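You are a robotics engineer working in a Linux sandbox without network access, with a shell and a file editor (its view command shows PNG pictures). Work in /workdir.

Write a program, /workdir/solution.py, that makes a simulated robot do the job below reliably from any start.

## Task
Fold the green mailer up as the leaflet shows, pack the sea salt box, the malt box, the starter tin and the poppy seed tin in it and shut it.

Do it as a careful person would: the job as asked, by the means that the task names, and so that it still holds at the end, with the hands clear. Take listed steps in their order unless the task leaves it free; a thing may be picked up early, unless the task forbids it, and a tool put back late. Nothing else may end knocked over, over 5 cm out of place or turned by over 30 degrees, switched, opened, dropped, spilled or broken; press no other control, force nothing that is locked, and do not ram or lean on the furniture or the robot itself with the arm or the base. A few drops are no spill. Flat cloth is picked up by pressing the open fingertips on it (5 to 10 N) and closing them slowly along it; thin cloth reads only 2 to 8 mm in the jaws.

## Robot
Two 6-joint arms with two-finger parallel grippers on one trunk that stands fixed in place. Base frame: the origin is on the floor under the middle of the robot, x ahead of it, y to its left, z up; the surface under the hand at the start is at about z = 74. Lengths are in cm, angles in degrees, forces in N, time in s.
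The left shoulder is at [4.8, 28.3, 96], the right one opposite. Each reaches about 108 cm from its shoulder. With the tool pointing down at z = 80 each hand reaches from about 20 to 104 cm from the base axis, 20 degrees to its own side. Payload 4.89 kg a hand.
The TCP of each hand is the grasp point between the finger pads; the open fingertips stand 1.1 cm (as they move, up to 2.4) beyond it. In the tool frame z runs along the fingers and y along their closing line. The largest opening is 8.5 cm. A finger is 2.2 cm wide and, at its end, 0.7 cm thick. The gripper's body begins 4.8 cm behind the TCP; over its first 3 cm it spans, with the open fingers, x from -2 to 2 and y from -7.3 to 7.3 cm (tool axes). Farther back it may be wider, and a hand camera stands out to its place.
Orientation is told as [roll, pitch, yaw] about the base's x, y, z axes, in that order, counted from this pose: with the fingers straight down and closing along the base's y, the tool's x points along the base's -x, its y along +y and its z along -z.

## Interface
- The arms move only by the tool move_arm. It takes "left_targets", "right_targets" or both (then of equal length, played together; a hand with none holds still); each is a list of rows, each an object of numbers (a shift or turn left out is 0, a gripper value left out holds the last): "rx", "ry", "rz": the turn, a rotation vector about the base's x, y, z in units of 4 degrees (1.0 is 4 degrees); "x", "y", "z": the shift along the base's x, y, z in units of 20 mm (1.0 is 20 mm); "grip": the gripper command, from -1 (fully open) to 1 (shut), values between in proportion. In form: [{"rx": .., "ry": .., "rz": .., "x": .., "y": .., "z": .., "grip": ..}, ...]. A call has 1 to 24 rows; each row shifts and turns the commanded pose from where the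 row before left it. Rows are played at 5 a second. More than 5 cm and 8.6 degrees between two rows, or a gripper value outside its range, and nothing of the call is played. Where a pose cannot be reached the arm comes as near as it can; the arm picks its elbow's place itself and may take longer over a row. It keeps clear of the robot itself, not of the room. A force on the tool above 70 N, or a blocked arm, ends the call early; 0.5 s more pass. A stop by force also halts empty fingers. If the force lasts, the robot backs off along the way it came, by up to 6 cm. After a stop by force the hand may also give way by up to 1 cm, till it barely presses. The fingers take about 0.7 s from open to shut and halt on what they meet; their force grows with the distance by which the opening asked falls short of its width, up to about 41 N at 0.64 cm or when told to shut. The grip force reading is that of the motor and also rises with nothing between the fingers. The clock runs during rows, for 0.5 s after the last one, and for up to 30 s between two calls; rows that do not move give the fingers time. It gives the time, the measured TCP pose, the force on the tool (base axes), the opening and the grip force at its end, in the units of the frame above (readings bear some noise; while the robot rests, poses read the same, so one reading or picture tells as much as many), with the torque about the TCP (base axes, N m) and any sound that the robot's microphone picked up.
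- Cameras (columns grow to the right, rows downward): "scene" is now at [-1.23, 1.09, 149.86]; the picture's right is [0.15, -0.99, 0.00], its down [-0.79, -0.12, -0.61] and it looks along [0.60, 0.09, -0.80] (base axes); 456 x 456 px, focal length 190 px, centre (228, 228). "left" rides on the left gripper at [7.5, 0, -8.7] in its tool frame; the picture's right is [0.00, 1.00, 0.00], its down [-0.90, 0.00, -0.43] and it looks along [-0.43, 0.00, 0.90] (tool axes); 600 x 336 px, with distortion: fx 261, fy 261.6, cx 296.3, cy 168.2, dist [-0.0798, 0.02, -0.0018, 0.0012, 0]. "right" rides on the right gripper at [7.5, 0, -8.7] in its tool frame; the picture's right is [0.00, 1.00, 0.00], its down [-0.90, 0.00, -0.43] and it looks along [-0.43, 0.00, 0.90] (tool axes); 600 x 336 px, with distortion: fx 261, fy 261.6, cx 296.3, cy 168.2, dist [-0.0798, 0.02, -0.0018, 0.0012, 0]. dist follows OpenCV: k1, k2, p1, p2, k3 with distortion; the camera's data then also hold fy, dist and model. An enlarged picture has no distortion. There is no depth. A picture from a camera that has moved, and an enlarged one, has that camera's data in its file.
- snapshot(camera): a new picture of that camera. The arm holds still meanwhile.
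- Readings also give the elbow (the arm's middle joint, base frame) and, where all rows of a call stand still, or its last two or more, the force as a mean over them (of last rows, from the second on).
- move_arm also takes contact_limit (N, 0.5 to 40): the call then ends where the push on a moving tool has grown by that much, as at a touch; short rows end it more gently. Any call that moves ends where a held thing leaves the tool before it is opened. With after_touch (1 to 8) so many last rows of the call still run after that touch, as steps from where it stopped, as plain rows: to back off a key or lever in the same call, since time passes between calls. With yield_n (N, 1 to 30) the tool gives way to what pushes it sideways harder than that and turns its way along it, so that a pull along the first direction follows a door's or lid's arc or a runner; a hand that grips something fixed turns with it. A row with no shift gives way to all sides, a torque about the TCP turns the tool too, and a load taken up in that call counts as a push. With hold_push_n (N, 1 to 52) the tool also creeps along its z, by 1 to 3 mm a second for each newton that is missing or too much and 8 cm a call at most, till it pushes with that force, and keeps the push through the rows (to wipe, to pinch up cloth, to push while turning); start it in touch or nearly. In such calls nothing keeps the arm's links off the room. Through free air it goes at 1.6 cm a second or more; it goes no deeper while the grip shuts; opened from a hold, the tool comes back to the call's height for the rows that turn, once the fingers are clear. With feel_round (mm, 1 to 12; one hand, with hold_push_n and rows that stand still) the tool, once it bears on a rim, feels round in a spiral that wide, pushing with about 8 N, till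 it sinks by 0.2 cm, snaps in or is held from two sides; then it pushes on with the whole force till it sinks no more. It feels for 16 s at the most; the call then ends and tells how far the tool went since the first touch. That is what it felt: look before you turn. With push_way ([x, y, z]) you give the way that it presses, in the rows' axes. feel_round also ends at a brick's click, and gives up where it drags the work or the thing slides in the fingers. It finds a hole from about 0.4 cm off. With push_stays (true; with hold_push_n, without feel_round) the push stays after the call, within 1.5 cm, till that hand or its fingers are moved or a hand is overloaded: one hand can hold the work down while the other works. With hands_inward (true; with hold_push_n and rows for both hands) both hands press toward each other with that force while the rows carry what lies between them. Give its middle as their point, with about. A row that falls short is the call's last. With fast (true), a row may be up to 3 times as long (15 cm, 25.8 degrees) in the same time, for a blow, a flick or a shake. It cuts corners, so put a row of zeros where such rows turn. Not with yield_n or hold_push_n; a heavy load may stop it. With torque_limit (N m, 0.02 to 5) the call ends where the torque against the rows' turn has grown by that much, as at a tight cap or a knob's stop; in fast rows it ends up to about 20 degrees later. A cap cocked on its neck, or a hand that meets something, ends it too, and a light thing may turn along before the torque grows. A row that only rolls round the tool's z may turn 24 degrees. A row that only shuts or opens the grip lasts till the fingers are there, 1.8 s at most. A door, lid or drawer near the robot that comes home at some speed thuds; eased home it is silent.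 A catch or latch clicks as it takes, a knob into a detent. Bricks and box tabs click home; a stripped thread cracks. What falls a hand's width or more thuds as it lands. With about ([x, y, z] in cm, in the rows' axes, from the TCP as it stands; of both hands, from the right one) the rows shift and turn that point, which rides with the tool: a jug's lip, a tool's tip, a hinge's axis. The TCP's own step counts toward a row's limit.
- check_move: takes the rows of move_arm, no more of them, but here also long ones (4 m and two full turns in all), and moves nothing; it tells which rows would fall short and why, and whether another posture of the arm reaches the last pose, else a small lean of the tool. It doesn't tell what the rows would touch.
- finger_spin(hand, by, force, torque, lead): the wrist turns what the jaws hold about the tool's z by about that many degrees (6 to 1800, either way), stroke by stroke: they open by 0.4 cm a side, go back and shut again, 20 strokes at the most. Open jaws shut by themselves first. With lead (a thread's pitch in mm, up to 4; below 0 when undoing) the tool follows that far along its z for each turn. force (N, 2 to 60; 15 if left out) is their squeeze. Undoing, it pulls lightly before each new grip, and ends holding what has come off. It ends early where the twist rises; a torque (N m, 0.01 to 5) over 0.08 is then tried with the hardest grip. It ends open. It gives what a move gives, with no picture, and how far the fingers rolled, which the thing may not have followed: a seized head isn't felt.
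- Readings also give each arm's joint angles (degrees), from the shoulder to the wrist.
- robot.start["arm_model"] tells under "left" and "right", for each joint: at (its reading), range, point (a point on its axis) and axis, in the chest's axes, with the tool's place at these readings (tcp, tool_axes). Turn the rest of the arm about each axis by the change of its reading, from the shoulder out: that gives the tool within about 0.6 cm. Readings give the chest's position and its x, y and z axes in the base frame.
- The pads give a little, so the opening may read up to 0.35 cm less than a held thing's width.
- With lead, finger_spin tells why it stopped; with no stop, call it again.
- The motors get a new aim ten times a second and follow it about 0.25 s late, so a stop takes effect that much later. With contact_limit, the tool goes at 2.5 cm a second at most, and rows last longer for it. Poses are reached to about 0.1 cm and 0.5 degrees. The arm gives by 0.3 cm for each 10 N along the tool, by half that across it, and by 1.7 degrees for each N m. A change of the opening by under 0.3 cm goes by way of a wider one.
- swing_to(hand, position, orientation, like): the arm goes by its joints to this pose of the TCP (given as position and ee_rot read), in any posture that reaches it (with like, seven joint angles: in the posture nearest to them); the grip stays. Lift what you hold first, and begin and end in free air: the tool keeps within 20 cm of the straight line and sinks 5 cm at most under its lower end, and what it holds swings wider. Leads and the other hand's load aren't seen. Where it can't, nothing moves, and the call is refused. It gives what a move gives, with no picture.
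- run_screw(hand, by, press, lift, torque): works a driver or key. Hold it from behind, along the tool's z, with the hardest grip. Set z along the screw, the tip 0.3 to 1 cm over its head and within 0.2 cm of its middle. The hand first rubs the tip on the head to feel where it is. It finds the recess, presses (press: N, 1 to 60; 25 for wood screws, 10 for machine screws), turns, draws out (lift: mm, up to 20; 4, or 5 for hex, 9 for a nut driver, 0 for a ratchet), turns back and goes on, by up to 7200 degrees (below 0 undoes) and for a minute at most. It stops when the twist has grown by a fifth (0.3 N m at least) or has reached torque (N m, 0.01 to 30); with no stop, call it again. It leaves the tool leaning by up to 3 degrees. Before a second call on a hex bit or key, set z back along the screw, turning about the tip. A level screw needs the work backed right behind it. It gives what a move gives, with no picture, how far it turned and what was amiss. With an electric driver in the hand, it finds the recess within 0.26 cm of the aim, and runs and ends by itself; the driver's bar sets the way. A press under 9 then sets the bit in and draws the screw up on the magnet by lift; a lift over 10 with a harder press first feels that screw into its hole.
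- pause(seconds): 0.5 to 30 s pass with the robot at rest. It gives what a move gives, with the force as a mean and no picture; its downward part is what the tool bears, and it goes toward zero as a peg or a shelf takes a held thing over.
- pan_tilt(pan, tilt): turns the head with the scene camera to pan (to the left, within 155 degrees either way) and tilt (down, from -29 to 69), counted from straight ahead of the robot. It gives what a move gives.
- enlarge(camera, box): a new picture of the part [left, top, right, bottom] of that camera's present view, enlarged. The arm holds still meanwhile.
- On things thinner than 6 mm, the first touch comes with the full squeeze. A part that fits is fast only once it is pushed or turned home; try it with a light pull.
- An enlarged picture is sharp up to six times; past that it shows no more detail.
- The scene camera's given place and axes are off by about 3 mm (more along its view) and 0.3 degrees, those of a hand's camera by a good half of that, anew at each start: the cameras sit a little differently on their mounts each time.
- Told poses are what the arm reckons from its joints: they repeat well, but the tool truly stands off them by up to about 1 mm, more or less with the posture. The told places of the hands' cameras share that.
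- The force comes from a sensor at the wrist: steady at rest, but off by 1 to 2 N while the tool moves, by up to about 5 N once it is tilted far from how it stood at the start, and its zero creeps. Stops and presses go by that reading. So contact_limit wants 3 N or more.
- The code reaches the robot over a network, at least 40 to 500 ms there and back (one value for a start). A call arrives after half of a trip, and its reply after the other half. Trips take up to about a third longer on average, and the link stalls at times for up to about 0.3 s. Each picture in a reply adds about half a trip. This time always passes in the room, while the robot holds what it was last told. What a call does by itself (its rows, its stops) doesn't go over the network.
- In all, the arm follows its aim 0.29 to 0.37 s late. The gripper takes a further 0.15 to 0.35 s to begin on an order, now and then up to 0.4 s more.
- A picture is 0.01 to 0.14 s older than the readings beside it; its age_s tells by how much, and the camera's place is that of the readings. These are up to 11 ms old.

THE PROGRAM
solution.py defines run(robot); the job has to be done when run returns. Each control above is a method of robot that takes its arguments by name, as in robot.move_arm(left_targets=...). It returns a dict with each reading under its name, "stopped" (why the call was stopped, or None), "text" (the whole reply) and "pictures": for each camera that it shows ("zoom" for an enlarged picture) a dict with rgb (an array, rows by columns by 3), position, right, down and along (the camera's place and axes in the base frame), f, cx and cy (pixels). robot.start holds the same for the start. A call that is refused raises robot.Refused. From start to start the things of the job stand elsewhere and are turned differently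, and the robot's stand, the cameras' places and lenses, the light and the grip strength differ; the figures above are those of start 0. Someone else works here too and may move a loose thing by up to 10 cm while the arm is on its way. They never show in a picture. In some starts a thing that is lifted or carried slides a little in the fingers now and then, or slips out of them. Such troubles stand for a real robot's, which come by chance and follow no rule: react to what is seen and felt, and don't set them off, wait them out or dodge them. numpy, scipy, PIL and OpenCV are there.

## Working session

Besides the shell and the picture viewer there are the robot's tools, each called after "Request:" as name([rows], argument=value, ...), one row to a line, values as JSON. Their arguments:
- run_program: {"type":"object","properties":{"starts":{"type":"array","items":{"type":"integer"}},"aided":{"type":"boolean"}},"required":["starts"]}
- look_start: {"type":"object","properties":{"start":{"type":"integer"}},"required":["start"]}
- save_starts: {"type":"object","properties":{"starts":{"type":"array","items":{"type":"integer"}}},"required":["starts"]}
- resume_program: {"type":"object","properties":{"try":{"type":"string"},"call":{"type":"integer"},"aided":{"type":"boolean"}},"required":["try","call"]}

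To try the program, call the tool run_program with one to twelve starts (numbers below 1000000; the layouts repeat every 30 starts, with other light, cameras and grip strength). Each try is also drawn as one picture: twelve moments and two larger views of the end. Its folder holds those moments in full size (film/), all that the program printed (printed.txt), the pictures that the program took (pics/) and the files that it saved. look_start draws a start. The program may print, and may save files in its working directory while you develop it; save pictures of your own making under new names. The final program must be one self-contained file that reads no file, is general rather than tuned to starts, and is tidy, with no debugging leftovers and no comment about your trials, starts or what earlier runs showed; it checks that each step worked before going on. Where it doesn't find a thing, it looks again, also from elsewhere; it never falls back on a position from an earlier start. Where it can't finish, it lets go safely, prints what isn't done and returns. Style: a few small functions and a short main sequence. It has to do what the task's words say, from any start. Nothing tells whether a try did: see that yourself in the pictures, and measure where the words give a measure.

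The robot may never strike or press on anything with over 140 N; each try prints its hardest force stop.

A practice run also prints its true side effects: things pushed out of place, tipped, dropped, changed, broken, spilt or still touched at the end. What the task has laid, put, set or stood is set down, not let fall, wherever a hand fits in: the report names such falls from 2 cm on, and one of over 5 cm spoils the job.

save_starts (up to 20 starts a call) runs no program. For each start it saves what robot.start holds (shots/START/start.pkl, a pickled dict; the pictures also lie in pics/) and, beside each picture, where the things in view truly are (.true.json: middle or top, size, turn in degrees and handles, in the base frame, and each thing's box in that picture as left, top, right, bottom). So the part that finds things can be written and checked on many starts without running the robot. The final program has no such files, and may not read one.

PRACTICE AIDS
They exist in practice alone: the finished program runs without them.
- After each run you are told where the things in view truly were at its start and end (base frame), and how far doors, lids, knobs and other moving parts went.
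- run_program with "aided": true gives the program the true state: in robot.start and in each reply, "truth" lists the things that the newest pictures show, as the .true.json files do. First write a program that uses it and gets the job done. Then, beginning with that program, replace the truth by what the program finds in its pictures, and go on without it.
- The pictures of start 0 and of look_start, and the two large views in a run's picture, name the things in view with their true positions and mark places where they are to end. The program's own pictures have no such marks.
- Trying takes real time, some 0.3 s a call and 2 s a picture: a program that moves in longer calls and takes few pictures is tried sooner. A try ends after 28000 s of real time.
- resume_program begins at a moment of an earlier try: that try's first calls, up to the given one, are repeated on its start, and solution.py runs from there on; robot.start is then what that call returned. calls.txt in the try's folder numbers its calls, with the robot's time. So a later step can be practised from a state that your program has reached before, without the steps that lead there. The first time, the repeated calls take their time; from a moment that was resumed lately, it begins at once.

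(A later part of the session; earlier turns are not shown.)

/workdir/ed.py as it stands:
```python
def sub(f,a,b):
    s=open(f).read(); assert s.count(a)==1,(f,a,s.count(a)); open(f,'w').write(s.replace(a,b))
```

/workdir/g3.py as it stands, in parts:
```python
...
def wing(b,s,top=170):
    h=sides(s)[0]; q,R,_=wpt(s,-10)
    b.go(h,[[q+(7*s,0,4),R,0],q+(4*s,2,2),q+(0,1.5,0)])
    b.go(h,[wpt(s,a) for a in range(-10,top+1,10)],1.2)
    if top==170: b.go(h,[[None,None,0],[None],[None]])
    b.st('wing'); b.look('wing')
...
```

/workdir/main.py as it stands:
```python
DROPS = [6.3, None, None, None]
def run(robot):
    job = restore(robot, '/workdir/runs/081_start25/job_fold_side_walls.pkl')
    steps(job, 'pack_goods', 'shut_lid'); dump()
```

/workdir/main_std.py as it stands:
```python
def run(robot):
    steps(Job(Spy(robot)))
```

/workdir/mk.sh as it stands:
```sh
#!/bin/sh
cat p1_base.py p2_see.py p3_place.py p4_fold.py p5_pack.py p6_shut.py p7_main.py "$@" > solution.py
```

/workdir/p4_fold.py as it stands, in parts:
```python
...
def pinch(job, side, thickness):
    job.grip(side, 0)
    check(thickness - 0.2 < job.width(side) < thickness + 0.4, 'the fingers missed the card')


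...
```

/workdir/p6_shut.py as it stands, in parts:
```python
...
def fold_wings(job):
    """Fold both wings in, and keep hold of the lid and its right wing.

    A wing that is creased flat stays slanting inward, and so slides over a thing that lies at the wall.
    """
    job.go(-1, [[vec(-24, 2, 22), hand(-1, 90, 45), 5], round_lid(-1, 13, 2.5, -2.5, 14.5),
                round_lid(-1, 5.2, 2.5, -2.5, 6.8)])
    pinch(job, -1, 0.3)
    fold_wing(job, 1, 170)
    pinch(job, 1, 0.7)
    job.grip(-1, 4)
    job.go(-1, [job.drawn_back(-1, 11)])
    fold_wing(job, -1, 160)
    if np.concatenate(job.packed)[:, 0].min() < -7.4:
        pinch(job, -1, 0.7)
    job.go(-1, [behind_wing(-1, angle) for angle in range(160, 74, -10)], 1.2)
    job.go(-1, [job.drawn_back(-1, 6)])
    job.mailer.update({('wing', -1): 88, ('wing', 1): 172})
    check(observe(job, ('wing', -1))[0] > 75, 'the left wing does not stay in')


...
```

Request:
resume_program(try="081_start25", call=162, aided=true)

```text
start 25: the program ran to its end; ended at 585 s after 138 calls; force stops 0; side effects: none; picture: runs/089_start25/film.png
truly, at the start (base frame, cm): green mailer middle [72.3, -3.4, 74.1], turned -113.0 degrees; sea salt box middle [88.1, 25.3, 74.9], turned 89.0 degrees; green mailer inside top [72.7, -3.6, 74.3], turned -113.0 degrees; malt box middle [94.7, -37.6, 74.9], turned 83.0 degrees; starter tin middle [71.2, 29.8, 74.9], turned -55.0 degrees; poppy seed tin middle [67.6, -36.4, 74.9], turned -37.0 degrees; green mailer right inner wall middle [64.9, -21.1, 74.1], turned to 0.0 degrees (shut 90.0, open 0.0); green mailer right wall top middle [66.2, -18.0, 74.1], turned to 0.0 degrees (shut 90.0, open 0.0); green mailer right outer wall middle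 [67.5, -14.9, 74.1], turned to -0.0 degrees (shut 90.0, open 0.0); green mailer right front ear middle [60.3, -10.7, 74.1], turned to -0.0 degrees (shut 90.0, open 0.0); green mailer right back ear middle [75.6, -17.1, 74.1], turned to 0.0 degrees (shut 90.0, open 0.0); green mailer left front ear middle [69.0, 10.3, 74.1], turned to -0.0 degrees (shut 90.0, open 0.0); green mailer front wall middle [64.5, -0.2, 74.1], turned to 0.0 degrees (shut 90.0, open 0.0); green mailer right lid wing middle [83.8, -19.5, 74.1], turned to 0.0 degrees (shut 90.0, open 0.0); blue handle middle [70.9, 46.0, 77.0], turned 0.0 degrees; green mailer back wall middle [80.1, -6.7, 74.1], turned to -0.0 degrees (shut 90.0, open 0.0)
truly, at the end (base frame, cm): green mailer middle [73.4, -0.1, 74.1], turned -95.0 degrees; sea salt box middle [72.7, 6.0, 75.2], turned -2.0 degrees; green mailer inside top [73.8, -0.1, 74.3], turned -95.0 degrees; malt box middle [73.4, -3.0, 75.2], turned -4.0 degrees; starter tin middle [73.2, -3.4, 77.1], turned -53.0 degrees; green mailer lid middle [73.4, -0.1, 81.0], turned to 80.6 degrees (shut 90.0, open 0.0); green mailer left wall top middle [74.1, 8.9, 80.3], turned to 81.2 degrees (shut 90.0, open 0.0); green mailer left lid wing middle [73.7, 7.2, 79.0], turned to 114.9 degrees (shut 90.0, open 0.0); green mailer tuck flap middle [68.1, 0.3, 79.0], turned to 95.2 degrees (shut 90.0, open 0.0); green mailer left front ear middle [70.7, 9.2, 77.3], turned to 89.8 degrees (shut 90.0, open 0.0); green mailer left inner wall middle [74.1, 8.5, 77.4], turned to 98.0 degrees (shut 90.0, open 0.0); green mailer front wall middle [67.6, 0.4, 77.1], turned to 82.8 degrees (shut 90.0, open 0.0); green mailer left outer wall middle [74.1, 9.2, 77.2],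 turned to 89.6 degrees (shut 90.0, open 0.0); green mailer right wall top middle [72.6, -9.1, 80.3], turned to 80.8 degrees (shut 90.0, open 0.0); green mailer right lid wing middle [72.5, -7.7, 78.8], turned to 103.2 degrees (shut 90.0, open 0.0); green mailer back wall middle [78.7, -0.5, 77.2], turned to 91.3 degrees (shut 90.0, open 0.0)
truly, parts that move: green mailer right inner wall turns from 90 (shut) to 0 (open) degrees: 0 at the start, 0 to 98.5 on the way, 98.4 at the end; green mailer right wall top turns from 90 (shut) to 0 (open) degrees: 0 at the start, 0 to 80.8 on the way, 80.8 at the end; green mailer right outer wall turns from 90 (shut) to 0 (open) degrees: -0 at the start, -0 to 89.6 on the way, 89.6 at the end; green mailer right front ear turns from 90 (shut) to 0 (open) degrees: -0 at the start, -0 to 89.7 on the way, 89.7 at the end; green mailer right back ear turns from 90 (shut) to 0 (open) degrees: 0 at the start, 0 to 89.5 on the way, 89.5 at the end; green mailer left front ear turns from 90 (shut) to 0 (open) degrees: -0 at the start, -0 to 89.8 on the way, 89.8 at the end; green mailer front wall turns from 90 (shut) to 0 (open) degrees: 0 at the start, 0 to 89.1 on the way, 82.8 at the end; green mailer right lid wing turns from 90 (shut) to 0 (open) degrees: 0 at the start, 0 to 172 on the way, 103.2 at the end
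578s #134 TROUBLE a hand did not get to its place l[-1.0 -2.3 8.3] F[-2 4 30] w0.0 r[12.3 -5.3 11.3] F[0 -1 1] w1.6
345s #2 observe [72.5 -0.6 -88.6] e[0.0 0.1]0
362s #15 pick_up [-1.4 8.0 3.8] w3.81 sea [88 25]m0.13 e[0.1 0.2]
362s #15 choose_slot [-2.8 0.4 0.3]
372s #17 DROPPED at 6.3
376s #21 find_in_tray [-6.4 -0.7 1.2] m0.21 e[0.1 0.0 0.0]
383s #24 observe [72.5 -0.6 -88.6] e[0.0 0.1]0
400s #37 pick_up [-7.4 8.0 3.8] w3.81 malt[95 -38]m0.06 e[0.0 -0.0]
400s #37 choose_slot [2.8 0.4 0.3]
415s #43 put_down True [2.8 0.4 0.9]
419s #47 find_in_tray [2.8 0.4 1.2] m0.16 e[-0.1 0.0 0.0]
427s #50 observe [72.5 -0.6 -88.6] e[0.0 0.1]0
441s #62 pick_up [-96.4 8.0 4.9] w4.88 star[71 30]m0.11 e[0.2 0.0]
441s #62 choose_slot [3.3 0.4 2.2]
453s #67 put_down True [3.3 0.4 2.8]
457s #71 find_in_tray [3.6 0.4 3.2] m0.09 e[0.2 -0.3 0.1]
464s #74 observe [72.5 -0.6 -88.6] e[0.0 0.1]0
475s #88 pick_up None w7.08 popp[68 -36]m0.10 e[-8.0 -4.5]
480s #91 observe [72.5 -0.6 -88.6] e[0.0 0.1]0
494s #103 pick_up [-96.4 8.0 4.9] w4.88 popp[76 -32]m0.11 e[0.2 0.0]
494s #103 choose_slot [-3.3 0.4 2.2]
506s #108 put_down True [-3.3 0.4 2.8]
509s #112 find_in_tray [-3.2 0.9 1.2] m0.12 e[0.7 0.2 -1.2]
514s #113 SAVED pack_goods
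554s #126 observe [73.0 -0.4 -89.2] e[0.0 0.1]-0 LW=104/101
554s #126 SAVED fold_wings
578s #134 TROUBLE a hand did not get to its place l[-1.0 -2.3 8.3] F[-2 4 30] w0.0 r[12.3 -5.3 11.3] F[0 -1 1] w1.6
err [-0.01 -0.80] 4.8 | BW=91 FW=83 LBE=90 LFE=90 LIW=98 LLW=102 LOW=90 LWT=81 LID=78 RFE=90 RIW=98 RLW=103 ROW=90 RWT=81 TF=96
```

```bash
cd /workdir && python3 - <<'EOF'
from ed import sub
sub('p6_shut.py', """    if np.concatenate(job.packed)[:, 0].min() < -7.4:
        pinch(job, -1, 0.7)
""", "")
sub('p6_shut.py', '''    """Fold both wings in, and keep hold of the lid and its right wing.

    A wing that is creased flat stays slanting inward, and so slides over a thing that lies at the wall.
    """
''', '''    """Fold both wings in, and keep hold of the lid and its right wing."""
''')
EOF
cp main_std.py main.py; ./mk.sh pdev.py main.py; python3 -c "import solution"
```

```text
(no output)
```

Request:
run_program(starts=[34,36,37,50,30,35,33,54], aided=true)

```text
start 34: the program ran to its end; ended at 618 s after 291 calls; force stops 0; side effects: none; picture: runs/090_start34/film.png
truly, at the start (base frame, cm): green mailer middle [75.7, 7.0, 74.1], turned -95.0 degrees; sea salt box middle [95.3, 34.7, 74.9], turned -99.0 degrees; green mailer inside top [76.1, 7.0, 74.3], turned -95.0 degrees; malt box middle [67.9, -25.3, 74.9], turned -175.0 degrees; starter tin middle [71.2, 38.0, 74.9], turned 126.0 degrees; poppy seed tin middle [83.9, -13.9, 74.9], turned -163.0 degrees; green mailer right inner wall middle [74.0, -12.0, 74.1], turned to 0.0 degrees (shut 90.0, open 0.0); green mailer right wall top middle [74.3, -8.7, 74.1], turned to 0.0 degrees (shut 90.0, open 0.0); green mailer right front ear middle [66.4, -3.5, 74.1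], turned to -0.0 degrees (shut 90.0, open 0.0); green mailer right outer wall middle [74.6, -5.3, 74.1], turned to -0.0 degrees (shut 90.0, open 0.0); blue handle middle [70.9, 56.0, 77.0], turned 0.0 degrees; red handle middle [80.9, 55.0, 77.0], turned 0.0 degrees; green mailer right back ear middle [83.0, -5.0, 74.1], turned to 0.0 degrees (shut 90.0, open 0.0); yellow handle middle [69.9, 64.5, 77.0], turned 0.0 degrees; green handle middle [79.9, 63.5, 77.0], turned 0.0 degrees; green mailer front wall middle [67.3, 7.8, 74.1], turned to 0.0 degrees (shut 90.0, open 0.0)
truly, at the end (base frame, cm): green mailer middle [73.3, 5.8, 74.1], turned -98.0 degrees; sea salt box middle [73.6, 8.9, 75.2], turned 173.0 degrees; green mailer inside top [73.7, 5.8, 74.3], turned -98.0 degrees; malt box middle [73.0, 3.0, 75.2], turned 173.0 degrees; starter tin middle [73.5, 9.0, 77.1], turned 113.0 degrees; poppy seed tin middle [72.7, 2.6, 77.1], turned -175.0 degrees; green mailer left wall top middle [74.5, 14.8, 80.3], turned to 81.1 degrees (shut 90.0, open 0.0); green mailer right wall top middle [72.1, -3.1, 80.3], turned to 82.4 degrees (shut 90.0, open 0.0); green mailer left front ear middle [71.2, 15.2, 77.3], turned to 89.4 degrees (shut 90.0, open 0.0); green mailer right front ear middle [68.7, -2.6, 77.3], turned to 89.6 degrees (shut 90.0, open 0.0); green mailer left outer wall middle [74.6, 15.1, 77.2], turned to 89.6 degrees (shut 90.0, open 0.0); green mailer right outer wall middle [72.1, -3.4, 77.2], turned to 89.6 degrees (shut 90.0, open 0.0); green mailer left inner wall middle [74.5, 14.4, 77.4], turned to 98.2 degrees (shut 90.0, open 0.0); green mailer right inner wall middle [72.1, -2.7, 77.3], turned to 96.8 degrees (shut 90.0, open 0.0);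 green mailer left lid wing middle [74.5, 14.0, 77.8], turned to 89.0 degrees (shut 90.0, open 0.0); green mailer right lid wing middle [72.4, -1.8, 77.8], turned to 103.3 degrees (shut 90.0, open 0.0)
truly, parts that move: green mailer right inner wall turns from 90 (shut) to 0 (open) degrees: 0 at the start, 0 to 109.5 on the way, 96.8 at the end; green mailer right wall top turns from 90 (shut) to 0 (open) degrees: 0 at the start, -0.5 to 99 on the way, 82.4 at the end; green mailer right front ear turns from 90 (shut) to 0 (open) degrees: -0 at the start, -0 to 168.1 on the way, 89.6 at the end; green mailer right outer wall turns from 90 (shut) to 0 (open) degrees: -0 at the start, -0 to 90.3 on the way, 89.6 at the end; green mailer right back ear turns from 90 (shut) to 0 (open) degrees: 0 at the start, -72.2 to 158.9 on the way, 89.5 at the end; green mailer front wall turns from 90 (shut) to 0 (open) degrees: 0 at the start, -2.9 to 89.8 on the way, 83 at the end; green mailer left front ear turns from 90 (shut) to 0 (open) degrees: -0 at the start, -0 to 168.2 on the way, 89.4 at the end; green mailer left inner wall turns from 90 (shut) to 0 (open) degrees: 0 at the start, 0 to 109.4 on the way, 98.2 at the end
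ALL DONE err [0.01 0.01] 0.5 | BW=91 FW=83 LBE=90 LFE=89 LIW=98 LLW=89 LOW=90 LWT=81 LID=91 RBE=90 RFE=90 RIW=97 RLW=103 ROW=90 RWT=82 TF=88

start 36: the program ran to its end; ended at 611 s after 307 calls; force stops 0; side effects: none; picture: runs/090_start36/film.png
truly, at the start (base frame, cm): green mailer middle [76.6, -12.7, 74.1], turned -56.0 degrees; sea salt box middle [72.1, 14.5, 74.9], turned 76.0 degrees; green mailer inside top [76.9, -12.5, 74.3], turned -56.0 degrees; malt box middle [100.1, -34.4, 74.9], turned 43.0 degrees; starter tin middle [85.0, 14.9, 74.9], turned 38.0 degrees; poppy seed tin middle [76.3, -41.1, 74.9], turned 7.0 degrees; green mailer left inner wall middle [66.0, 3.2, 74.1], turned to 0.0 degrees (shut 90.0, open 0.0); green mailer left wall top middle [67.8, 0.4, 74.1], turned to 0.0 degrees (shut 90.0, open 0.0); green mailer left outer wall middle [69.7, -2.4, 74.1], turned to -0.0 degrees (shut 90.0, open 0.0); blue handle middle [70.9, 36.0, 77.0], turned 0.0 degrees; green mailer left back ear middle [77.2, 1.4, 74.1], turned to 0.0 degrees (shut 90.0, open 0.0); green mailer front wall middle [69.6, -17.4, 74.1], turned to 0.0 degrees (shut 90.0, open 0.0); green mailer right front ear middle [75.9, -26.8, 74.1], turned to -0.0 degrees (shut 90.0, open 0.0); green mailer left front ear middle [63.3, -7.8, 74.1], turned to -0.0 degrees (shut 90.0, open 0.0); green mailer left lid wing middle [84.7, 5.3, 74.1], turned to 0.0 degrees (shut 90.0, open 0.0); red handle middle [80.9, 35.0, 77.0], turned 0.0 degrees
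truly, at the end (base frame, cm): green mailer middle [72.9, -8.6, 74.1], turned -96.0 degrees; sea salt box middle [73.9, -5.5, 75.2], turned -5.0 degrees; green mailer inside top [73.3, -8.6, 74.3], turned -96.0 degrees; malt box middle [73.0, -11.5, 75.2], turned -5.0 degrees; starter tin middle [73.9, -5.2, 77.1], turned 36.0 degrees; blue handle middle [70.9, 36.0, 77.0], turned 0.0 degrees; green mailer left wall top middle [73.8, 0.4, 80.2], turned to 93.9 degrees (shut 90.0, open 0.0); green mailer right wall top middle [72.0, -17.6, 80.3], turned to 82.4 degrees (shut 90.0, open 0.0); green mailer left front ear middle [70.5, 0.7, 77.3], turned to 89.4 degrees (shut 90.0, open 0.0); green mailer right front ear middle [68.7, -17.2, 77.3], turned to 89.4 degrees (shut 90.0, open 0.0); green mailer left outer wall middle [73.8, 0.7, 77.2], turned to 89.6 degrees (shut 90.0, open 0.0); green mailer right outer wall middle [72.0, -17.9, 77.2], turned to 89.6 degrees (shut 90.0, open 0.0); green mailer left inner wall middle [73.7, 0.0, 77.2], turned to 85.4 degrees (shut 90.0, open 0.0); green mailer left lid wing middle [73.8, -0.4, 77.8], turned to 89.0 degrees (shut 90.0, open 0.0); green mailer right inner wall middle [72.1, -17.2, 77.3], turned to 96.9 degrees (shut 90.0, open 0.0); green mailer right lid wing middle [72.2, -16.2, 77.8], turned to 103.3 degrees (shut 90.0, open 0.0)
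truly, parts that move: green mailer left inner wall turns from 90 (shut) to 0 (open) degrees: 0 at the start, 0 to 109 on the way, 85.4 at the end; green mailer left wall top turns from 90 (shut) to 0 (open) degrees: 0 at the start, -0.5 to 99.3 on the way, 93.9 at the end; green mailer left outer wall turns from 90 (shut) to 0 (open) degrees: -0 at the start, -0 to 90.3 on the way, 89.6 at the end; green mailer left back ear turns from 90 (shut) to 0 (open) degrees: 0 at the start, -69.2 to 157.7 on the way, 89.5 at the end; green mailer front wall turns from 90 (shut) to 0 (open) degrees: 0 at the start, -3 to 90 on the way, 84.8 at the end; green mailer right front ear turns from 90 (shut) to 0 (open) degrees: -0 at the start, -0 to 166.2 on the way, 89.4 at the end; green mailer left front ear turns from 90 (shut) to 0 (open) degrees: -0 at the start, -0 to 168.8 on the way, 89.4 at the end; green mailer left lid wing turns from 90 (shut) to 0 (open) degrees: 0 at the start, 0 to 157.8 on the way, 89 at the end
ALL DONE err [0.06 -0.04] 0.5 | BW=91 FW=85 LBE=90 LFE=89 LIW=85 LLW=89 LOW=90 LWT=94 LID=91 RBE=90 RFE=89 RIW=97 RLW=103 ROW=90 RWT=82 TF=88

start 37: the program ran to its end; ended at 526 s after 235 calls; force stops 0; side effects: none; picture: runs/090_start37/film.png
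truly, at the start (base frame, cm): green mailer middle [78.5, 11.4, 74.1], turned -117.0 degrees; sea salt box middle [91.3, 43.8, 74.9], turned -17.0 degrees; green mailer inside top [78.8, 11.3, 74.3], turned -117.0 degrees; malt box middle [67.2, -19.8, 74.9], turned 90.0 degrees; starter tin middle [76.7, 36.1, 74.9], turned -172.0 degrees; poppy seed tin middle [76.6, -14.9, 74.9], turned 115.0 degrees; green mailer right inner wall middle [69.9, -5.7, 74.1], turned to 0.0 degrees (shut 90.0, open 0.0); green mailer left front ear middle [76.1, 25.3, 74.1], turned to -0.0 degrees (shut 90.0, open 0.0); green mailer right wall top middle [71.4, -2.7, 74.1], turned to 0.0 degrees (shut 90.0, open 0.0); green mailer right front ear middle [66.0, 5.0, 74.1], turned to -0.0 degrees (shut 90.0, open 0.0); blue handle middle [70.9, 56.0, 77.0], turned 0.0 degrees; green mailer front wall middle [70.9, 15.2, 74.1], turned to 0.0 degrees (shut 90.0, open 0.0); green mailer right outer wall middle [72.9, 0.3, 74.1], turned to -0.0 degrees (shut 90.0, open 0.0); red handle middle [80.9, 55.0, 77.0], turned 0.0 degrees; green mailer left outer wall middle [84.0, 22.5, 74.1], turned to -0.0 degrees (shut 90.0, open 0.0); green mailer left wall top middle [85.5, 25.6, 74.1], turned to 0.0 degrees (shut 90.0, open 0.0)
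truly, at the end (base frame, cm): green mailer middle [72.6, 0.4, 74.1], turned -89.0 degrees; sea salt box middle [91.3, 43.8, 74.9], turned -17.0 degrees; green mailer inside top [73.0, 0.4, 74.3], turned -89.0 degrees; malt box middle [81.6, -27.5, 74.9], turned 1.0 degrees; starter tin middle [76.7, 36.1, 74.9], turned -172.0 degrees; poppy seed tin middle [64.8, -28.0, 74.9], turned 121.0 degrees; green mailer tuck flap middle [77.7, 0.5, 93.4], turned to 1.0 degrees (shut 90.0, open 0.0); green mailer left lid wing middle [77.6, 10.9, 85.5], turned to 1.0 degrees (shut 90.0, open 0.0); green mailer lid middle [77.8, 0.5, 85.5], turned to 0.3 degrees (shut 90.0, open 0.0); green mailer right lid wing middle [78.0, -10.0, 85.5], turned to 1.0 degrees (shut 90.0, open 0.0); green mailer left inner wall middle [72.4, 10.5, 80.1], turned to 63.7 degrees (shut 90.0, open 0.0); green mailer right wall top middle [72.8, -8.6, 80.3], turned to 80.8 degrees (shut 90.0, open 0.0); green mailer left wall top middle [72.3, 13.5, 79.2], turned to 54.1 degrees (shut 90.0, open 0.0); green mailer left front ear middle [69.0, 9.4, 77.3], turned to 88.0 degrees (shut 90.0, open 0.0); green mailer right front ear middle [69.4, -8.7, 77.3], turned to 89.5 degrees (shut 90.0, open 0.0); green mailer left back ear middle [75.4, 9.5, 77.0], turned to 86.9 degrees (shut 90.0, open 0.0)
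truly, parts that move: green mailer right inner wall turns from 90 (shut) to 0 (open) degrees: 0 at the start, 0 to 110.1 on the way, 98.5 at the end; green mailer left front ear turns from 90 (shut) to 0 (open) degrees: -0 at the start, -0 to 168.6 on the way, 88 at the end; green mailer right wall top turns from 90 (shut) to 0 (open) degrees: 0 at the start, -0.5 to 99.1 on the way, 80.8 at the end; green mailer right front ear turns from 90 (shut) to 0 (open) degrees: -0 at the start, -0 to 166.5 on the way, 89.5 at the end; green mailer front wall turns from 90 (shut) to 0 (open) degrees: 0 at the start, -3 to 89.7 on the way, 82.9 at the end; green mailer right outer wall turns from 90 (shut) to 0 (open) degrees: -0 at the start, -0 to 90.2 on the way, 89.6 at the end; green mailer left outer wall turns from 90 (shut) to 0 (open) degrees: -0 at the start, -0 to 90.4 on the way, 50.7 at the end; green mailer left wall top turns from 90 (shut) to 0 (open) degrees: 0 at the start, 0 to 99 on the way, 54.1 at the end
518s #231 TROUBLE the tabs of the left wall did not lock l[-9.0 1.5 8.9] F[0 -1 -0] w0.0 r[5.0 -5.4 3.6] F[1 0 1] w0.3

start 50: the program ran to its end; ended at 637 s after 307 calls; force stops 0; side effects: none; picture: runs/090_start50/film.png
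truly, at the start (base frame, cm): green mailer middle [76.1, -5.8, 74.1], turned -115.0 degrees; sea salt box middle [72.1, 31.0, 74.9], turned -129.0 degrees; green mailer inside top [76.5, -5.9, 74.3], turned -115.0 degrees; malt box middle [86.9, -35.5, 74.9], turned 171.0 degrees; starter tin middle [89.8, 23.2, 74.9], turned 129.0 degrees; poppy seed tin middle [101.3, -34.0, 74.9], turned 5.0 degrees; green mailer right inner wall middle [68.1, -23.1, 74.1], turned to 0.0 degrees (shut 90.0, open 0.0); green mailer right wall top middle [69.5, -20.1, 74.1], turned to 0.0 degrees (shut 90.0, open 0.0); green mailer right outer wall middle [70.9, -17.0, 74.1], turned to -0.0 degrees (shut 90.0, open 0.0); green mailer right front ear middle [63.8, -12.6, 74.1], turned to -0.0 degrees (shut 90.0, open 0.0); green mailer right back ear middle [78.9, -19.6, 74.1], turned to 0.0 degrees (shut 90.0, open 0.0); green mailer right lid wing middle [87.0, -22.2, 74.1], turned to 0.0 degrees (shut 90.0, open 0.0); green mailer front wall middle [68.4, -2.3, 74.1], turned to 0.0 degrees (shut 90.0, open 0.0); green mailer back wall middle [83.8, -9.3, 74.1], turned to -0.0 degrees (shut 90.0, open 0.0); green mailer lid middle [91.3, -12.7, 74.1], turned to -0.0 degrees (shut 90.0, open 0.0); green mailer left front ear middle [73.3, 8.0, 74.1], turned to -0.0 degrees (shut 90.0, open 0.0)
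truly, at the end (base frame, cm): green mailer middle [79.0, -4.0, 74.1], turned -98.0 degrees; sea salt box middle [80.6, -1.0, 75.2], turned 172.0 degrees; green mailer inside top [79.4, -4.1, 74.3], turned -98.0 degrees; malt box middle [79.1, -6.9, 75.2], turned 173.0 degrees; starter tin middle [80.3, -0.9, 77.1], turned 115.0 degrees; blue handle middle [75.9, 41.0, 77.0], turned 0.0 degrees; green mailer left wall top middle [80.2, 4.9, 80.2], turned to 93.9 degrees (shut 90.0, open 0.0); green mailer right wall top middle [77.8, -13.0, 80.3], turned to 83.6 degrees (shut 90.0, open 0.0); green mailer left front ear middle [77.0, 5.4, 77.3], turned to 89.4 degrees (shut 90.0, open 0.0); green mailer right front ear middle [74.6, -12.5, 77.3], turned to 89.4 degrees (shut 90.0, open 0.0); green mailer left outer wall middle [80.3, 5.3, 77.2], turned to 89.6 degrees (shut 90.0, open 0.0); green mailer right outer wall middle [77.8, -13.3, 77.2], turned to 89.6 degrees (shut 90.0, open 0.0); red handle middle [85.9, 40.0, 77.0], turned 0.0 degrees; green mailer left inner wall middle [80.2, 4.6, 77.2], turned to 85.4 degrees (shut 90.0, open 0.0); green mailer left lid wing middle [80.2, 4.1, 77.8], turned to 89.0 degrees (shut 90.0, open 0.0); green mailer right inner wall middle [77.9, -12.6, 77.3], turned to 95.7 degrees (shut 90.0, open 0.0)
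truly, parts that move: green mailer right inner wall turns from 90 (shut) to 0 (open) degrees: 0 at the start, 0 to 99.1 on the way, 95.7 at the end; green mailer right wall top turns from 90 (shut) to 0 (open) degrees: 0 at the start, 0 to 98.8 on the way, 83.6 at the end; green mailer right outer wall turns from 90 (shut) to 0 (open) degrees: -0 at the start, -0 to 90.2 on the way, 89.6 at the end; green mailer right front ear turns from 90 (shut) to 0 (open) degrees: -0 at the start, -0 to 165.6 on the way, 89.4 at the end; green mailer right back ear turns from 90 (shut) to 0 (open) degrees: 0 at the start, -52.3 to 157.9 on the way, 89.5 at the end; green mailer right lid wing turns from 90 (shut) to 0 (open) degrees: 0 at the start, 0 to 172 on the way, 103.3 at the end; green mailer front wall turns from 90 (shut) to 0 (open) degrees: 0 at the start, -3 to 89.7 on the way, 84.7 at the end; green mailer back wall turns from 90 (shut) to 0 (open) degrees: -0 at the start, -0.3 to 155.7 on the way, 91.3 at the end
ALL DONE err [0.14 0.18] 0.2 | BW=91 FW=85 LBE=90 LFE=89 LIW=85 LLW=89 LOW=90 LWT=94 LID=91 RBE=90 RFE=89 RIW=96 RLW=103 ROW=90 RWT=84 TF=88

start 30: the program ran to its end; ended at 591 s after 310 calls; force stops 0; side effects: none; picture: runs/090_start30/film.png
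truly, at the start (base frame, cm): green mailer middle [77.4, -2.9, 74.1], turned -37.0 degrees; sea salt box middle [69.2, 24.1, 74.9], turned -160.0 degrees; green mailer inside top [77.6, -2.6, 74.3], turned -37.0 degrees; malt box middle [67.5, -29.8, 74.9], turned 172.0 degrees; starter tin middle [86.3, 27.5, 74.9], turned 69.0 degrees; poppy seed tin middle [83.0, -29.1, 74.9], turned 25.0 degrees; green mailer left inner wall middle [62.1, 8.6, 74.1], turned to 0.0 degrees (shut 90.0, open 0.0); green mailer left wall top middle [64.7, 6.6, 74.1], turned to -0.0 degrees (shut 90.0, open 0.0); green mailer left back ear middle [73.3, 10.6, 74.1], turned to 0.0 degrees (shut 90.0, open 0.0); green mailer front wall middle [72.4, -9.6, 74.1], turned to 0.0 degrees (shut 90.0, open 0.0); green mailer left outer wall middle [67.5, 4.5, 74.1], turned to -0.0 degrees (shut 90.0, open 0.0); green mailer left front ear middle [63.3, -2.7, 74.1], turned to -0.0 degrees (shut 90.0, open 0.0); green mailer left lid wing middle [79.1, 16.8, 74.1], turned to 0.0 degrees (shut 90.0, open 0.0); blue handle middle [70.9, 46.0, 77.0], turned 0.0 degrees; green mailer right front ear middle [81.5, -16.3, 74.1], turned to -0.0 degrees (shut 90.0, open 0.0); red handle middle [80.9, 45.0, 77.0], turned 0.0 degrees
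truly, at the end (base frame, cm): green mailer middle [73.6, -0.2, 74.1], turned -95.0 degrees; sea salt box middle [74.1, 2.9, 75.2], turned 174.0 degrees; green mailer inside top [74.0, -0.2, 74.3], turned -95.0 degrees; malt box middle [73.5, -3.1, 75.2], turned 175.0 degrees; starter tin middle [73.9, 3.2, 77.1], turned 57.0 degrees; poppy seed tin middle [73.2, -3.5, 77.1], turned 21.0 degrees; green mailer left wall top middle [74.5, 8.8, 80.2], turned to 93.8 degrees (shut 90.0, open 0.0); green mailer right wall top middle [72.7, -9.2, 80.3], turned to 81.3 degrees (shut 90.0, open 0.0); green mailer left front ear middle [71.2, 9.1, 77.3], turned to 89.4 degrees (shut 90.0, open 0.0); green mailer right front ear middle [69.5, -8.8, 77.3], turned to 89.4 degrees (shut 90.0, open 0.0); blue handle middle [70.9, 46.0, 77.0], turned 0.0 degrees; green mailer left outer wall middle [74.5, 9.1, 77.2], turned to 89.6 degrees (shut 90.0, open 0.0); green mailer right outer wall middle [72.7, -9.5, 77.2], turned to 89.6 degrees (shut 90.0, open 0.0); green mailer left inner wall middle [74.4, 8.4, 77.2], turned to 85.5 degrees (shut 90.0, open 0.0); green mailer left lid wing middle [74.5, 8.0, 77.8], turned to 89.0 degrees (shut 90.0, open 0.0); green mailer right inner wall middle [72.8, -8.8, 77.4], turned to 98.0 degrees (shut 90.0, open 0.0)
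truly, parts that move: green mailer left inner wall turns from 90 (shut) to 0 (open) degrees: 0 at the start, 0 to 109.6 on the way, 85.5 at the end; green mailer left wall top turns from 90 (shut) to 0 (open) degrees: -0 at the start, -0.6 to 98.6 on the way, 93.8 at the end; green mailer left back ear turns from 90 (shut) to 0 (open) degrees: 0 at the start, -65.3 to 161.6 on the way, 89.5 at the end; green mailer front wall turns from 90 (shut) to 0 (open) degrees: 0 at the start, -2.9 to 89.8 on the way, 84.7 at the end; green mailer left outer wall turns from 90 (shut) to 0 (open) degrees: -0 at the start, -0 to 90.1 on the way, 89.6 at the end; green mailer left front ear turns from 90 (shut) to 0 (open) degrees: -0 at the start, -0 to 165.3 on the way, 89.4 at the end; green mailer left lid wing turns from 90 (shut) to 0 (open) degrees: 0 at the start, 0 to 159 on the way, 89 at the end; green mailer right front ear turns from 90 (shut) to 0 (open) degrees: -0 at the start, -0 to 168.2 on the way, 89.4 at the end
ALL DONE err [0.12 0.08] -0.9 | BW=91 FW=85 LBE=90 LFE=89 LIW=86 LLW=89 LOW=90 LWT=94 LID=91 RBE=90 RFE=89 RIW=98 RLW=103 ROW=90 RWT=81 TF=88

start 35: the program ran to its end; ended at 690 s after 307 calls; force stops 0; side effects: none; picture: runs/090_start35/film.png
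truly, at the start (base frame, cm): green mailer middle [75.9, 2.0, 74.1], turned -75.0 degrees; sea salt box middle [83.9, 36.1, 74.9], turned -171.0 degrees; green mailer inside top [76.3, 2.1, 74.3], turned -75.0 degrees; malt box middle [95.8, -15.6, 74.9], turned 5.0 degrees; starter tin middle [86.7, 26.1, 74.9], turned -40.0 degrees; poppy seed tin middle [68.4, -27.1, 74.9], turned 114.0 degrees; green mailer right front ear middle [70.8, -11.1, 74.1], turned to -0.0 degrees (shut 90.0, open 0.0); green mailer right inner wall middle [80.9, -16.4, 74.1], turned to 0.0 degrees (shut 90.0, open 0.0); green mailer right wall top middle [80.0, -13.2, 74.1], turned to 0.0 degrees (shut 90.0, open 0.0); green mailer right outer wall middle [79.1, -9.9, 74.1], turned to -0.0 degrees (shut 90.0, open 0.0); green mailer left front ear middle [64.9, 10.9, 74.1], turned to -0.0 degrees (shut 90.0, open 0.0); green mailer left inner wall middle [71.0, 20.5, 74.1], turned to 0.0 degrees (shut 90.0, open 0.0); green mailer front wall middle [67.8, -0.1, 74.1], turned to 0.0 degrees (shut 90.0, open 0.0); green mailer left wall top middle [71.8, 17.3, 74.1], turned to 0.0 degrees (shut 90.0, open 0.0); green mailer left outer wall middle [72.7, 14.0, 74.1], turned to -0.0 degrees (shut 90.0, open 0.0); green mailer right back ear middle [86.9, -6.8, 74.1], turned to 0.0 degrees (shut 90.0, open 0.0)
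truly, at the end (base frame, cm): green mailer middle [73.5, 0.6, 74.1], turned -95.0 degrees; sea salt box middle [74.1, 3.7, 75.2], turned 175.0 degrees; green mailer inside top [73.9, 0.6, 74.3], turned -95.0 degrees; malt box middle [73.6, -2.1, 75.2], turned -5.0 degrees; starter tin middle [74.0, 4.0, 77.1], turned -42.0 degrees; green mailer right wall top middle [72.6, -8.4, 80.3], turned to 81.4 degrees (shut 90.0, open 0.0); green mailer left wall top middle [74.4, 9.6, 80.3], turned to 81.6 degrees (shut 90.0, open 0.0); blue handle middle [70.9, 46.0, 77.0], turned 0.0 degrees; green mailer right front ear middle [69.3, -8.0, 77.3], turned to 89.5 degrees (shut 90.0, open 0.0); green mailer left front ear middle [71.0, 9.9, 77.3], turned to 89.5 degrees (shut 90.0, open 0.0); green mailer left outer wall middle [74.4, 9.9, 77.2], turned to 89.6 degrees (shut 90.0, open 0.0); green mailer right outer wall middle [72.6, -8.7, 77.2], turned to 89.6 degrees (shut 90.0, open 0.0); green mailer left inner wall middle [74.3, 9.2, 77.4], turned to 97.7 degrees (shut 90.0, open 0.0); green mailer right inner wall middle [72.7, -8.0, 77.4], turned to 97.8 degrees (shut 90.0, open 0.0); green mailer left lid wing middle [74.4, 8.8, 77.8], turned to 89.0 degrees (shut 90.0, open 0.0); green mailer right lid wing middle [72.9, -7.0, 77.8], turned to 103.2 degrees (shut 90.0, open 0.0)
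truly, parts that move: green mailer right front ear turns from 90 (shut) to 0 (open) degrees: -0 at the start, -0 to 167.3 on the way, 89.5 at the end; green mailer right inner wall turns from 90 (shut) to 0 (open) degrees: 0 at the start, 0 to 108.8 on the way, 97.8 at the end; green mailer right wall top turns from 90 (shut) to 0 (open) degrees: 0 at the start, -0.6 to 99.4 on the way, 81.4 at the end; green mailer right outer wall turns from 90 (shut) to 0 (open) degrees: -0 at the start, -0 to 90.3 on the way, 89.6 at the end; green mailer left front ear turns from 90 (shut) to 0 (open) degrees: -0 at the start, -0 to 165 on the way, 89.5 at the end; green mailer left inner wall turns from 90 (shut) to 0 (open) degrees: 0 at the start, 0 to 106.9 on the way, 97.7 at the end; green mailer front wall turns from 90 (shut) to 0 (open) degrees: 0 at the start, -2.9 to 89.8 on the way, 82.9 at the end; green mailer left wall top turns from 90 (shut) to 0 (open) degrees: 0 at the start, 0 to 99.2 on the way, 81.6 at the end
ALL DONE err [-0.07 0.12] -0.8 | BW=91 FW=83 LBE=90 LFE=90 LIW=98 LLW=89 LOW=90 LWT=82 LID=91 RBE=90 RFE=90 RIW=98 RLW=103 ROW=90 RWT=81 TF=88

start 33: the program ran to its end; ended at 669 s after 334 calls; force stops 0; side effects: none; picture: runs/090_start33/film.png
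truly, at the start (base frame, cm): green mailer middle [84.8, 6.6, 74.1], turned 107.0 degrees; sea salt box middle [81.3, 36.2, 74.9], turned -132.0 degrees; green mailer inside top [84.4, 6.4, 74.3], turned 107.0 degrees; malt box middle [81.0, -30.3, 74.9], turned -109.0 degrees; starter tin middle [99.5, 38.4, 74.9], turned 44.0 degrees; poppy seed tin middle [80.5, -20.4, 74.9], turned -87.0 degrees; green mailer left lid wing middle [71.8, -8.3, 74.1], turned to 0.0 degrees (shut 90.0, open 0.0); green mailer tuck flap middle [61.2, -0.6, 74.1], turned to -0.0 degrees (shut 90.0, open 0.0); green mailer right lid wing middle [65.7, 11.7, 74.1], turned to 0.0 degrees (shut 90.0, open 0.0); green mailer lid middle [68.8, 1.7, 74.1], turned to -0.0 degrees (shut 90.0, open 0.0); green mailer left back ear middle [80.2, -6.7, 74.1], turned to 0.0 degrees (shut 90.0, open 0.0); green mailer right back ear middle [73.6, 15.0, 74.1], turned to 0.0 degrees (shut 90.0, open 0.0); green mailer right inner wall middle [79.3, 24.8, 74.1], turned to 0.0 degrees (shut 90.0, open 0.0); green mailer right wall top middle [80.2, 21.7, 74.1], turned to 0.0 degrees (shut 90.0, open 0.0); blue handle middle [75.9, 51.0, 77.0], turned 0.0 degrees; green mailer right outer wall middle [81.2, 18.4, 74.1], turned to -0.0 degrees (shut 90.0, open 0.0)
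truly, at the end (base frame, cm): green mailer middle [79.1, 0.0, 74.1], turned -96.0 degrees; sea salt box middle [79.3, 2.7, 75.2], turned 173.0 degrees; green mailer inside top [79.5, -0.1, 74.3], turned -96.0 degrees; malt box middle [78.9, -2.9, 75.2], turned 174.0 degrees; starter tin middle [79.2, 3.2, 77.1], turned 33.0 degrees; green mailer left wall top middle [80.1, 8.9, 80.2], turned to 93.9 degrees (shut 90.0, open 0.0); green mailer right wall top middle [78.1, -9.0, 80.3], turned to 82.0 degrees (shut 90.0, open 0.0); green mailer left front ear middle [76.8, 9.3, 77.3], turned to 89.4 degrees (shut 90.0, open 0.0); green mailer right front ear middle [74.8, -8.6, 77.3], turned to 89.5 degrees (shut 90.0, open 0.0); green mailer left outer wall middle [80.1, 9.3, 77.2], turned to 89.6 degrees (shut 90.0, open 0.0); green mailer right outer wall middle [78.1, -9.3, 77.2], turned to 89.6 degrees (shut 90.0, open 0.0); green mailer left inner wall middle [80.0, 8.5, 77.2], turned to 85.4 degrees (shut 90.0, open 0.0); green mailer left lid wing middle [80.1, 8.1, 77.8], turned to 89.0 degrees (shut 90.0, open 0.0); green mailer right inner wall middle [78.1, -8.6, 77.3], turned to 97.3 degrees (shut 90.0, open 0.0); green mailer right lid wing middle [78.3, -7.7, 77.8], turned to 103.3 degrees (shut 90.0, open 0.0); blue handle middle [75.9, 51.0, 77.0], turned 0.0 degrees
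truly, parts that move: green mailer left lid wing turns from 90 (shut) to 0 (open) degrees: 0 at the start, 0 to 156.5 on the way, 89 at the end; green mailer tuck flap turns from 90 (shut) to 0 (open) degrees: -0 at the start, -0 to 110.7 on the way, 88.2 at the end; green mailer right lid wing turns from 90 (shut) to 0 (open) degrees: 0 at the start, 0 to 172 on the way, 103.3 at the end; green mailer lid turns from 90 (shut) to 0 (open) degrees: -0 at the start, -4.5 to 91.3 on the way, 91.3 at the end; green mailer left back ear turns from 90 (shut) to 0 (open) degrees: 0 at the start, -59.7 to 158.4 on the way, 89.5 at the end; green mailer right back ear turns from 90 (shut) to 0 (open) degrees: 0 at the start, -59.7 to 156 on the way, 89.5 at the end; green mailer right inner wall turns from 90 (shut) to 0 (open) degrees: 0 at the start, 0 to 109.3 on the way, 97.3 at the end; green mailer right wall top turns from 90 (shut) to 0 (open) degrees: 0 at the start, -0.5 to 82 on the way, 82 at the end
ALL DONE err [0.13 -0.02] -0.4 | BW=91 FW=85 LBE=90 LFE=89 LIW=85 LLW=89 LOW=90 LWT=94 LID=91 RBE=90 RFE=90 RIW=97 RLW=103 ROW=90 RWT=82 TF=88

start 54: the program ran to its end; ended at 708 s after 361 calls; force stops 0; side effects: none; picture: runs/090_start54/film.png
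truly, at the start (base frame, cm): green mailer middle [87.2, 2.8, 74.1], turned 71.0 degrees; sea salt box middle [87.1, 32.6, 74.9], turned 88.0 degrees; green mailer inside top [86.8, 2.9, 74.3], turned 71.0 degrees; malt box middle [74.9, -23.4, 74.9], turned -82.0 degrees; starter tin middle [70.0, 31.5, 74.9], turned 13.0 degrees; poppy seed tin middle [88.7, -35.2, 74.9], turned 128.0 degrees; green mailer tuck flap middle [63.9, 11.0, 74.1], turned to -0.0 degrees (shut 90.0, open 0.0); green mailer left inner wall middle [80.8, -15.2, 74.1], turned to 0.0 degrees (shut 90.0, open 0.0); green mailer left wall top middle [81.9, -12.1, 74.1], turned to 0.0 degrees (shut 90.0, open 0.0); green mailer left back ear middle [75.5, -5.1, 74.1], turned to 0.0 degrees (shut 90.0, open 0.0); green mailer left lid wing middle [67.9, -1.4, 74.1], turned to 0.0 degrees (shut 90.0, open 0.0); green mailer right lid wing middle [74.8, 18.3, 74.1], turned to 0.0 degrees (shut 90.0, open 0.0); green mailer left outer wall middle [83.0, -8.9, 74.1], turned to -0.0 degrees (shut 90.0, open 0.0); blue handle middle [75.9, 41.0, 77.0], turned 0.0 degrees; green mailer lid middle [71.4, 8.4, 74.1], turned to -0.0 degrees (shut 90.0, open 0.0); yellow handle middle [74.9, 49.5, 77.0], turned 0.0 degrees
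truly, at the end (base frame, cm): green mailer middle [77.9, -1.6, 74.1], turned -94.0 degrees; sea salt box middle [78.8, 1.4, 75.2], turned -3.0 degrees; green mailer inside top [78.3, -1.6, 74.3], turned -94.0 degrees; malt box middle [78.4, -4.4, 75.2], turned -3.0 degrees; starter tin middle [78.8, 2.0, 77.1], turned 22.0 degrees; poppy seed tin middle [78.0, -4.9, 77.1], turned 120.0 degrees; blue handle middle [75.9, 41.0, 77.0], turned 0.0 degrees; green mailer left wall top middle [78.5, 7.4, 80.2], turned to 93.9 degrees (shut 90.0, open 0.0); green mailer right wall top middle [77.4, -10.6, 80.3], turned to 83.1 degrees (shut 90.0, open 0.0); green mailer left front ear middle [75.2, 7.6, 77.3], turned to 89.4 degrees (shut 90.0, open 0.0); green mailer right front ear middle [74.1, -10.4, 77.3], turned to 89.4 degrees (shut 90.0, open 0.0); green mailer left outer wall middle [78.5, 7.7, 77.2], turned to 89.6 degrees (shut 90.0, open 0.0); green mailer right outer wall middle [77.4, -10.9, 77.2], turned to 89.6 degrees (shut 90.0, open 0.0); red handle middle [85.9, 40.0, 77.0], turned 0.0 degrees; green mailer left inner wall middle [78.5, 7.0, 77.2], turned to 85.4 degrees (shut 90.0, open 0.0); green mailer left lid wing middle [78.6, 6.6, 77.8], turned to 89.0 degrees (shut 90.0, open 0.0)
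truly, parts that move: green mailer tuck flap turns from 90 (shut) to 0 (open) degrees: -0 at the start, -0 to 115.7 on the way, 88.2 at the end; green mailer left inner wall turns from 90 (shut) to 0 (open) degrees: 0 at the start, 0 to 99.6 on the way, 85.4 at the end; green mailer left wall top turns from 90 (shut) to 0 (open) degrees: 0 at the start, -0.5 to 99.3 on the way, 93.9 at the end; green mailer left back ear turns from 90 (shut) to 0 (open) degrees: 0 at the start, -68.8 to 158.4 on the way, 89.5 at the end; green mailer left lid wing turns from 90 (shut) to 0 (open) degrees: 0 at the start, 0 to 158.8 on the way, 89 at the end; green mailer right lid wing turns from 90 (shut) to 0 (open) degrees: 0 at the start, 0 to 172 on the way, 103.3 at the end; green mailer left outer wall turns from 90 (shut) to 0 (open) degrees: -0 at the start, -0.3 to 90.3 on the way, 89.6 at the end; green mailer lid turns from 90 (shut) to 0 (open) degrees: -0 at the start, -4.1 to 91.3 on the way, 91.3 at the end
ALL DONE err [-0.01 0.09] -0.1 | BW=91 FW=85 LBE=90 LFE=89 LIW=85 LLW=89 LOW=90 LWT=94 LID=91 RBE=90 RFE=89 RIW=96 RLW=103 ROW=90 RWT=83 TF=88
```

```bash
cd /workdir; sed -n '/fold_front_wall/,$p' runs/090_start37/log.txt | cut -c1-200
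```

```text
272s #124 SAVED fold_front_wall
286s #129 observe [72.1 0.1 -89.5] e[0.2 0.0]1 back=80/80 LBE=100/84
299s #134 observe [72.1 0.1 -89.3] e[0.2 0.0]1 back=80/80 LFE=80/88
314s #141 observe [72.3 0.1 -88.8] e[0.2 0.0]0
314s #141 SAVED hand-1
329s #146 observe [72.2 0.2 -88.8] e[0.2 0.0]0 back=79/79 RBE=82/83
341s #151 observe [72.3 0.2 -88.7] e[0.2 0.1]0 back=80/80 RFE=100/87
341s #152 observe [72.3 0.2 -88.8] e[0.2 0.1]0 back=80/80
363s #160 observe [72.3 0.0 -88.9] e[0.3 0.0]0 back=89/92 RO=93/89
382s #167 sprung_open False err [0.26 0.05] 0.1 | BW=88 FW=89 LBE=84 LFE=88 RBE=90 RFE=90 RIW=100 ROW=90 RWT=79
388s #170 press_wall_top clicks 2
403s #177 observe [72.4 0.1 -88.7] e[0.2 0.1]0
403s #177 SAVED hand1
403s #178 observe [72.4 0.1 -88.8] e[0.2 0.1]0 back=88/88
425s #186 observe [72.4 0.1 -89.1] e[0.2 0.1]-0 back=91/91 LO=95/90
   stop: stopped in row 24 (left hand): the held thing left the tool
443s #193 sprung_open False err [0.14 0.12] -0.1 | BW=91 FW=89 LBE=90 LFE=90 LIW=108 LOW=90 LWT=70 RBE=90 RFE=90 RIW=98 ROW=90 RWT=81
451s #196 press_wall_top clicks 0
454s #198 sprung_open False err [0.14 0.12] -0.1 | BW=91 FW=89 LBE=90 LFE=90 LIW=108 LOW=90 LWT=70 RBE=90 RFE=90 RIW=98 ROW=90 RWT=81
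461s #201 press_wall_top clicks 0
463s #203 sprung_open False err [0.24 0.12] -0.1 | BW=91 FW=88 LBE=90 LFE=90 LIW=107 LOW=90 LWT=70 RBE=90 RFE=90 RIW=98 ROW=90 RWT=81
472s #206 press_wall_top clicks 0
474s #208 sprung_open False err [0.24 0.02] -0.1 | BW=91 FW=88 LBE=90 LFE=90 LIW=107 LOW=90 LWT=70 RBE=90 RFE=90 RIW=98 ROW=90 RWT=81
481s #211 press_wall_top clicks 0
483s #213 sprung_open False err [0.24 -0.08] -0.1 | BW=91 FW=88 LBE=90 LFE=90 LIW=106 LOW=90 LWT=70 RBE=90 RFE=90 RIW=98 ROW=90 RWT=81
490s #216 press_wall_top clicks 0
492s #218 sprung_open False err [0.24 -0.08] -0.1 | BW=91 FW=87 LBE=90 LFE=90 LIW=106 LOW=90 LWT=70 RBE=90 RFE=90 RIW=98 ROW=90 RWT=81
499s #221 press_wall_top clicks 0
502s #223 sprung_open False err [0.24 -0.08] -0.1 | BW=91 FW=87 LBE=90 LFE=90 LIW=105 LOW=90 LWT=70 RBE=90 RFE=90 RIW=98 ROW=90 RWT=81
508s #226 press_wall_top clicks 0
511s #228 sprung_open False err [0.34 -0.08] -0.1 | BW=91 FW=86 LBE=90 LFE=90 LIW=72 LOW=90 LWT=70 RBE=90 RFE=90 RIW=98 ROW=90 RWT=81
518s #231 press_wall_top clicks 0
518s #231 TROUBLE the tabs of the left wall did not lock l[-9.0 1.5 8.9] F[0 -1 -0] w0.0 r[5.0 -5.4 3.6] F[1 0 1] w0.3
err [0.33 -0.18] -0.1 | BW=91 FW=86 LBE=87 LFE=88 LIW=64 LOW=51 LWT=54 RBE=90 RFE=90 RIW=98 ROW=90 RWT=81
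```

```bash
cd /workdir && for d in runs/07[7-9]* runs/08[0-2]* runs/090*; do f=$d/log.txt; [ -f $f ] && echo "$d: $(grep -E 'press_wall_top|sprung_open True|SAVED hand1' $f | sed -E 's/.*press_wall_top clicks /p/; s/.*sprung_open True.*/S/; s/.*SAVED hand1/|/' | tr '\n' ' ')"; done
```

```text
runs/077_start10: 
runs/077_start11: p2 | p2 
runs/077_start12: p2 | p2 
runs/077_start13: p2 | p2 
runs/077_start2: p2 | p2 
runs/077_start8: p2 | p2 
runs/078_start10: 
runs/079_start10: p2 | p2 
runs/079_start12: p2 | p2 
runs/079_start14: p2 | p2 
runs/079_start15: p2 | p2 
runs/079_start16: p2 | p2 
runs/079_start17: p2 | p2 
runs/080_start14: p2 | p2 
runs/080_start18: p2 | p2 
runs/080_start19: p2 | p2 
runs/080_start20: p2 | p2 
runs/080_start21: p2 | p2 
runs/080_start22: p2 | p2 
runs/080_start23: p2 | p2 
runs/080_start24: 
runs/081_start20: p2 | p2 
runs/081_start24: p2 | p2 
runs/081_start25: p2 | p2 
runs/081_start26: p2 | p2 
runs/081_start27: p2 | p2 
runs/081_start28: p2 | p2 
runs/081_start29: p2 | p2 
runs/081_start3: p2 | p2 
runs/082_start20: 
runs/090_start30: p2 | p2 
runs/090_start33: p2 | p2 
runs/090_start34: p2 | p2 
runs/090_start35: p2 | p2 
runs/090_start36: p2 | p2 
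runs/090_start37: p2 | p0 p0 p0 p0 p0 p0 p0 p0 
runs/090_start50: p2 | S p2 
runs/090_start54: p2 | p2 
```

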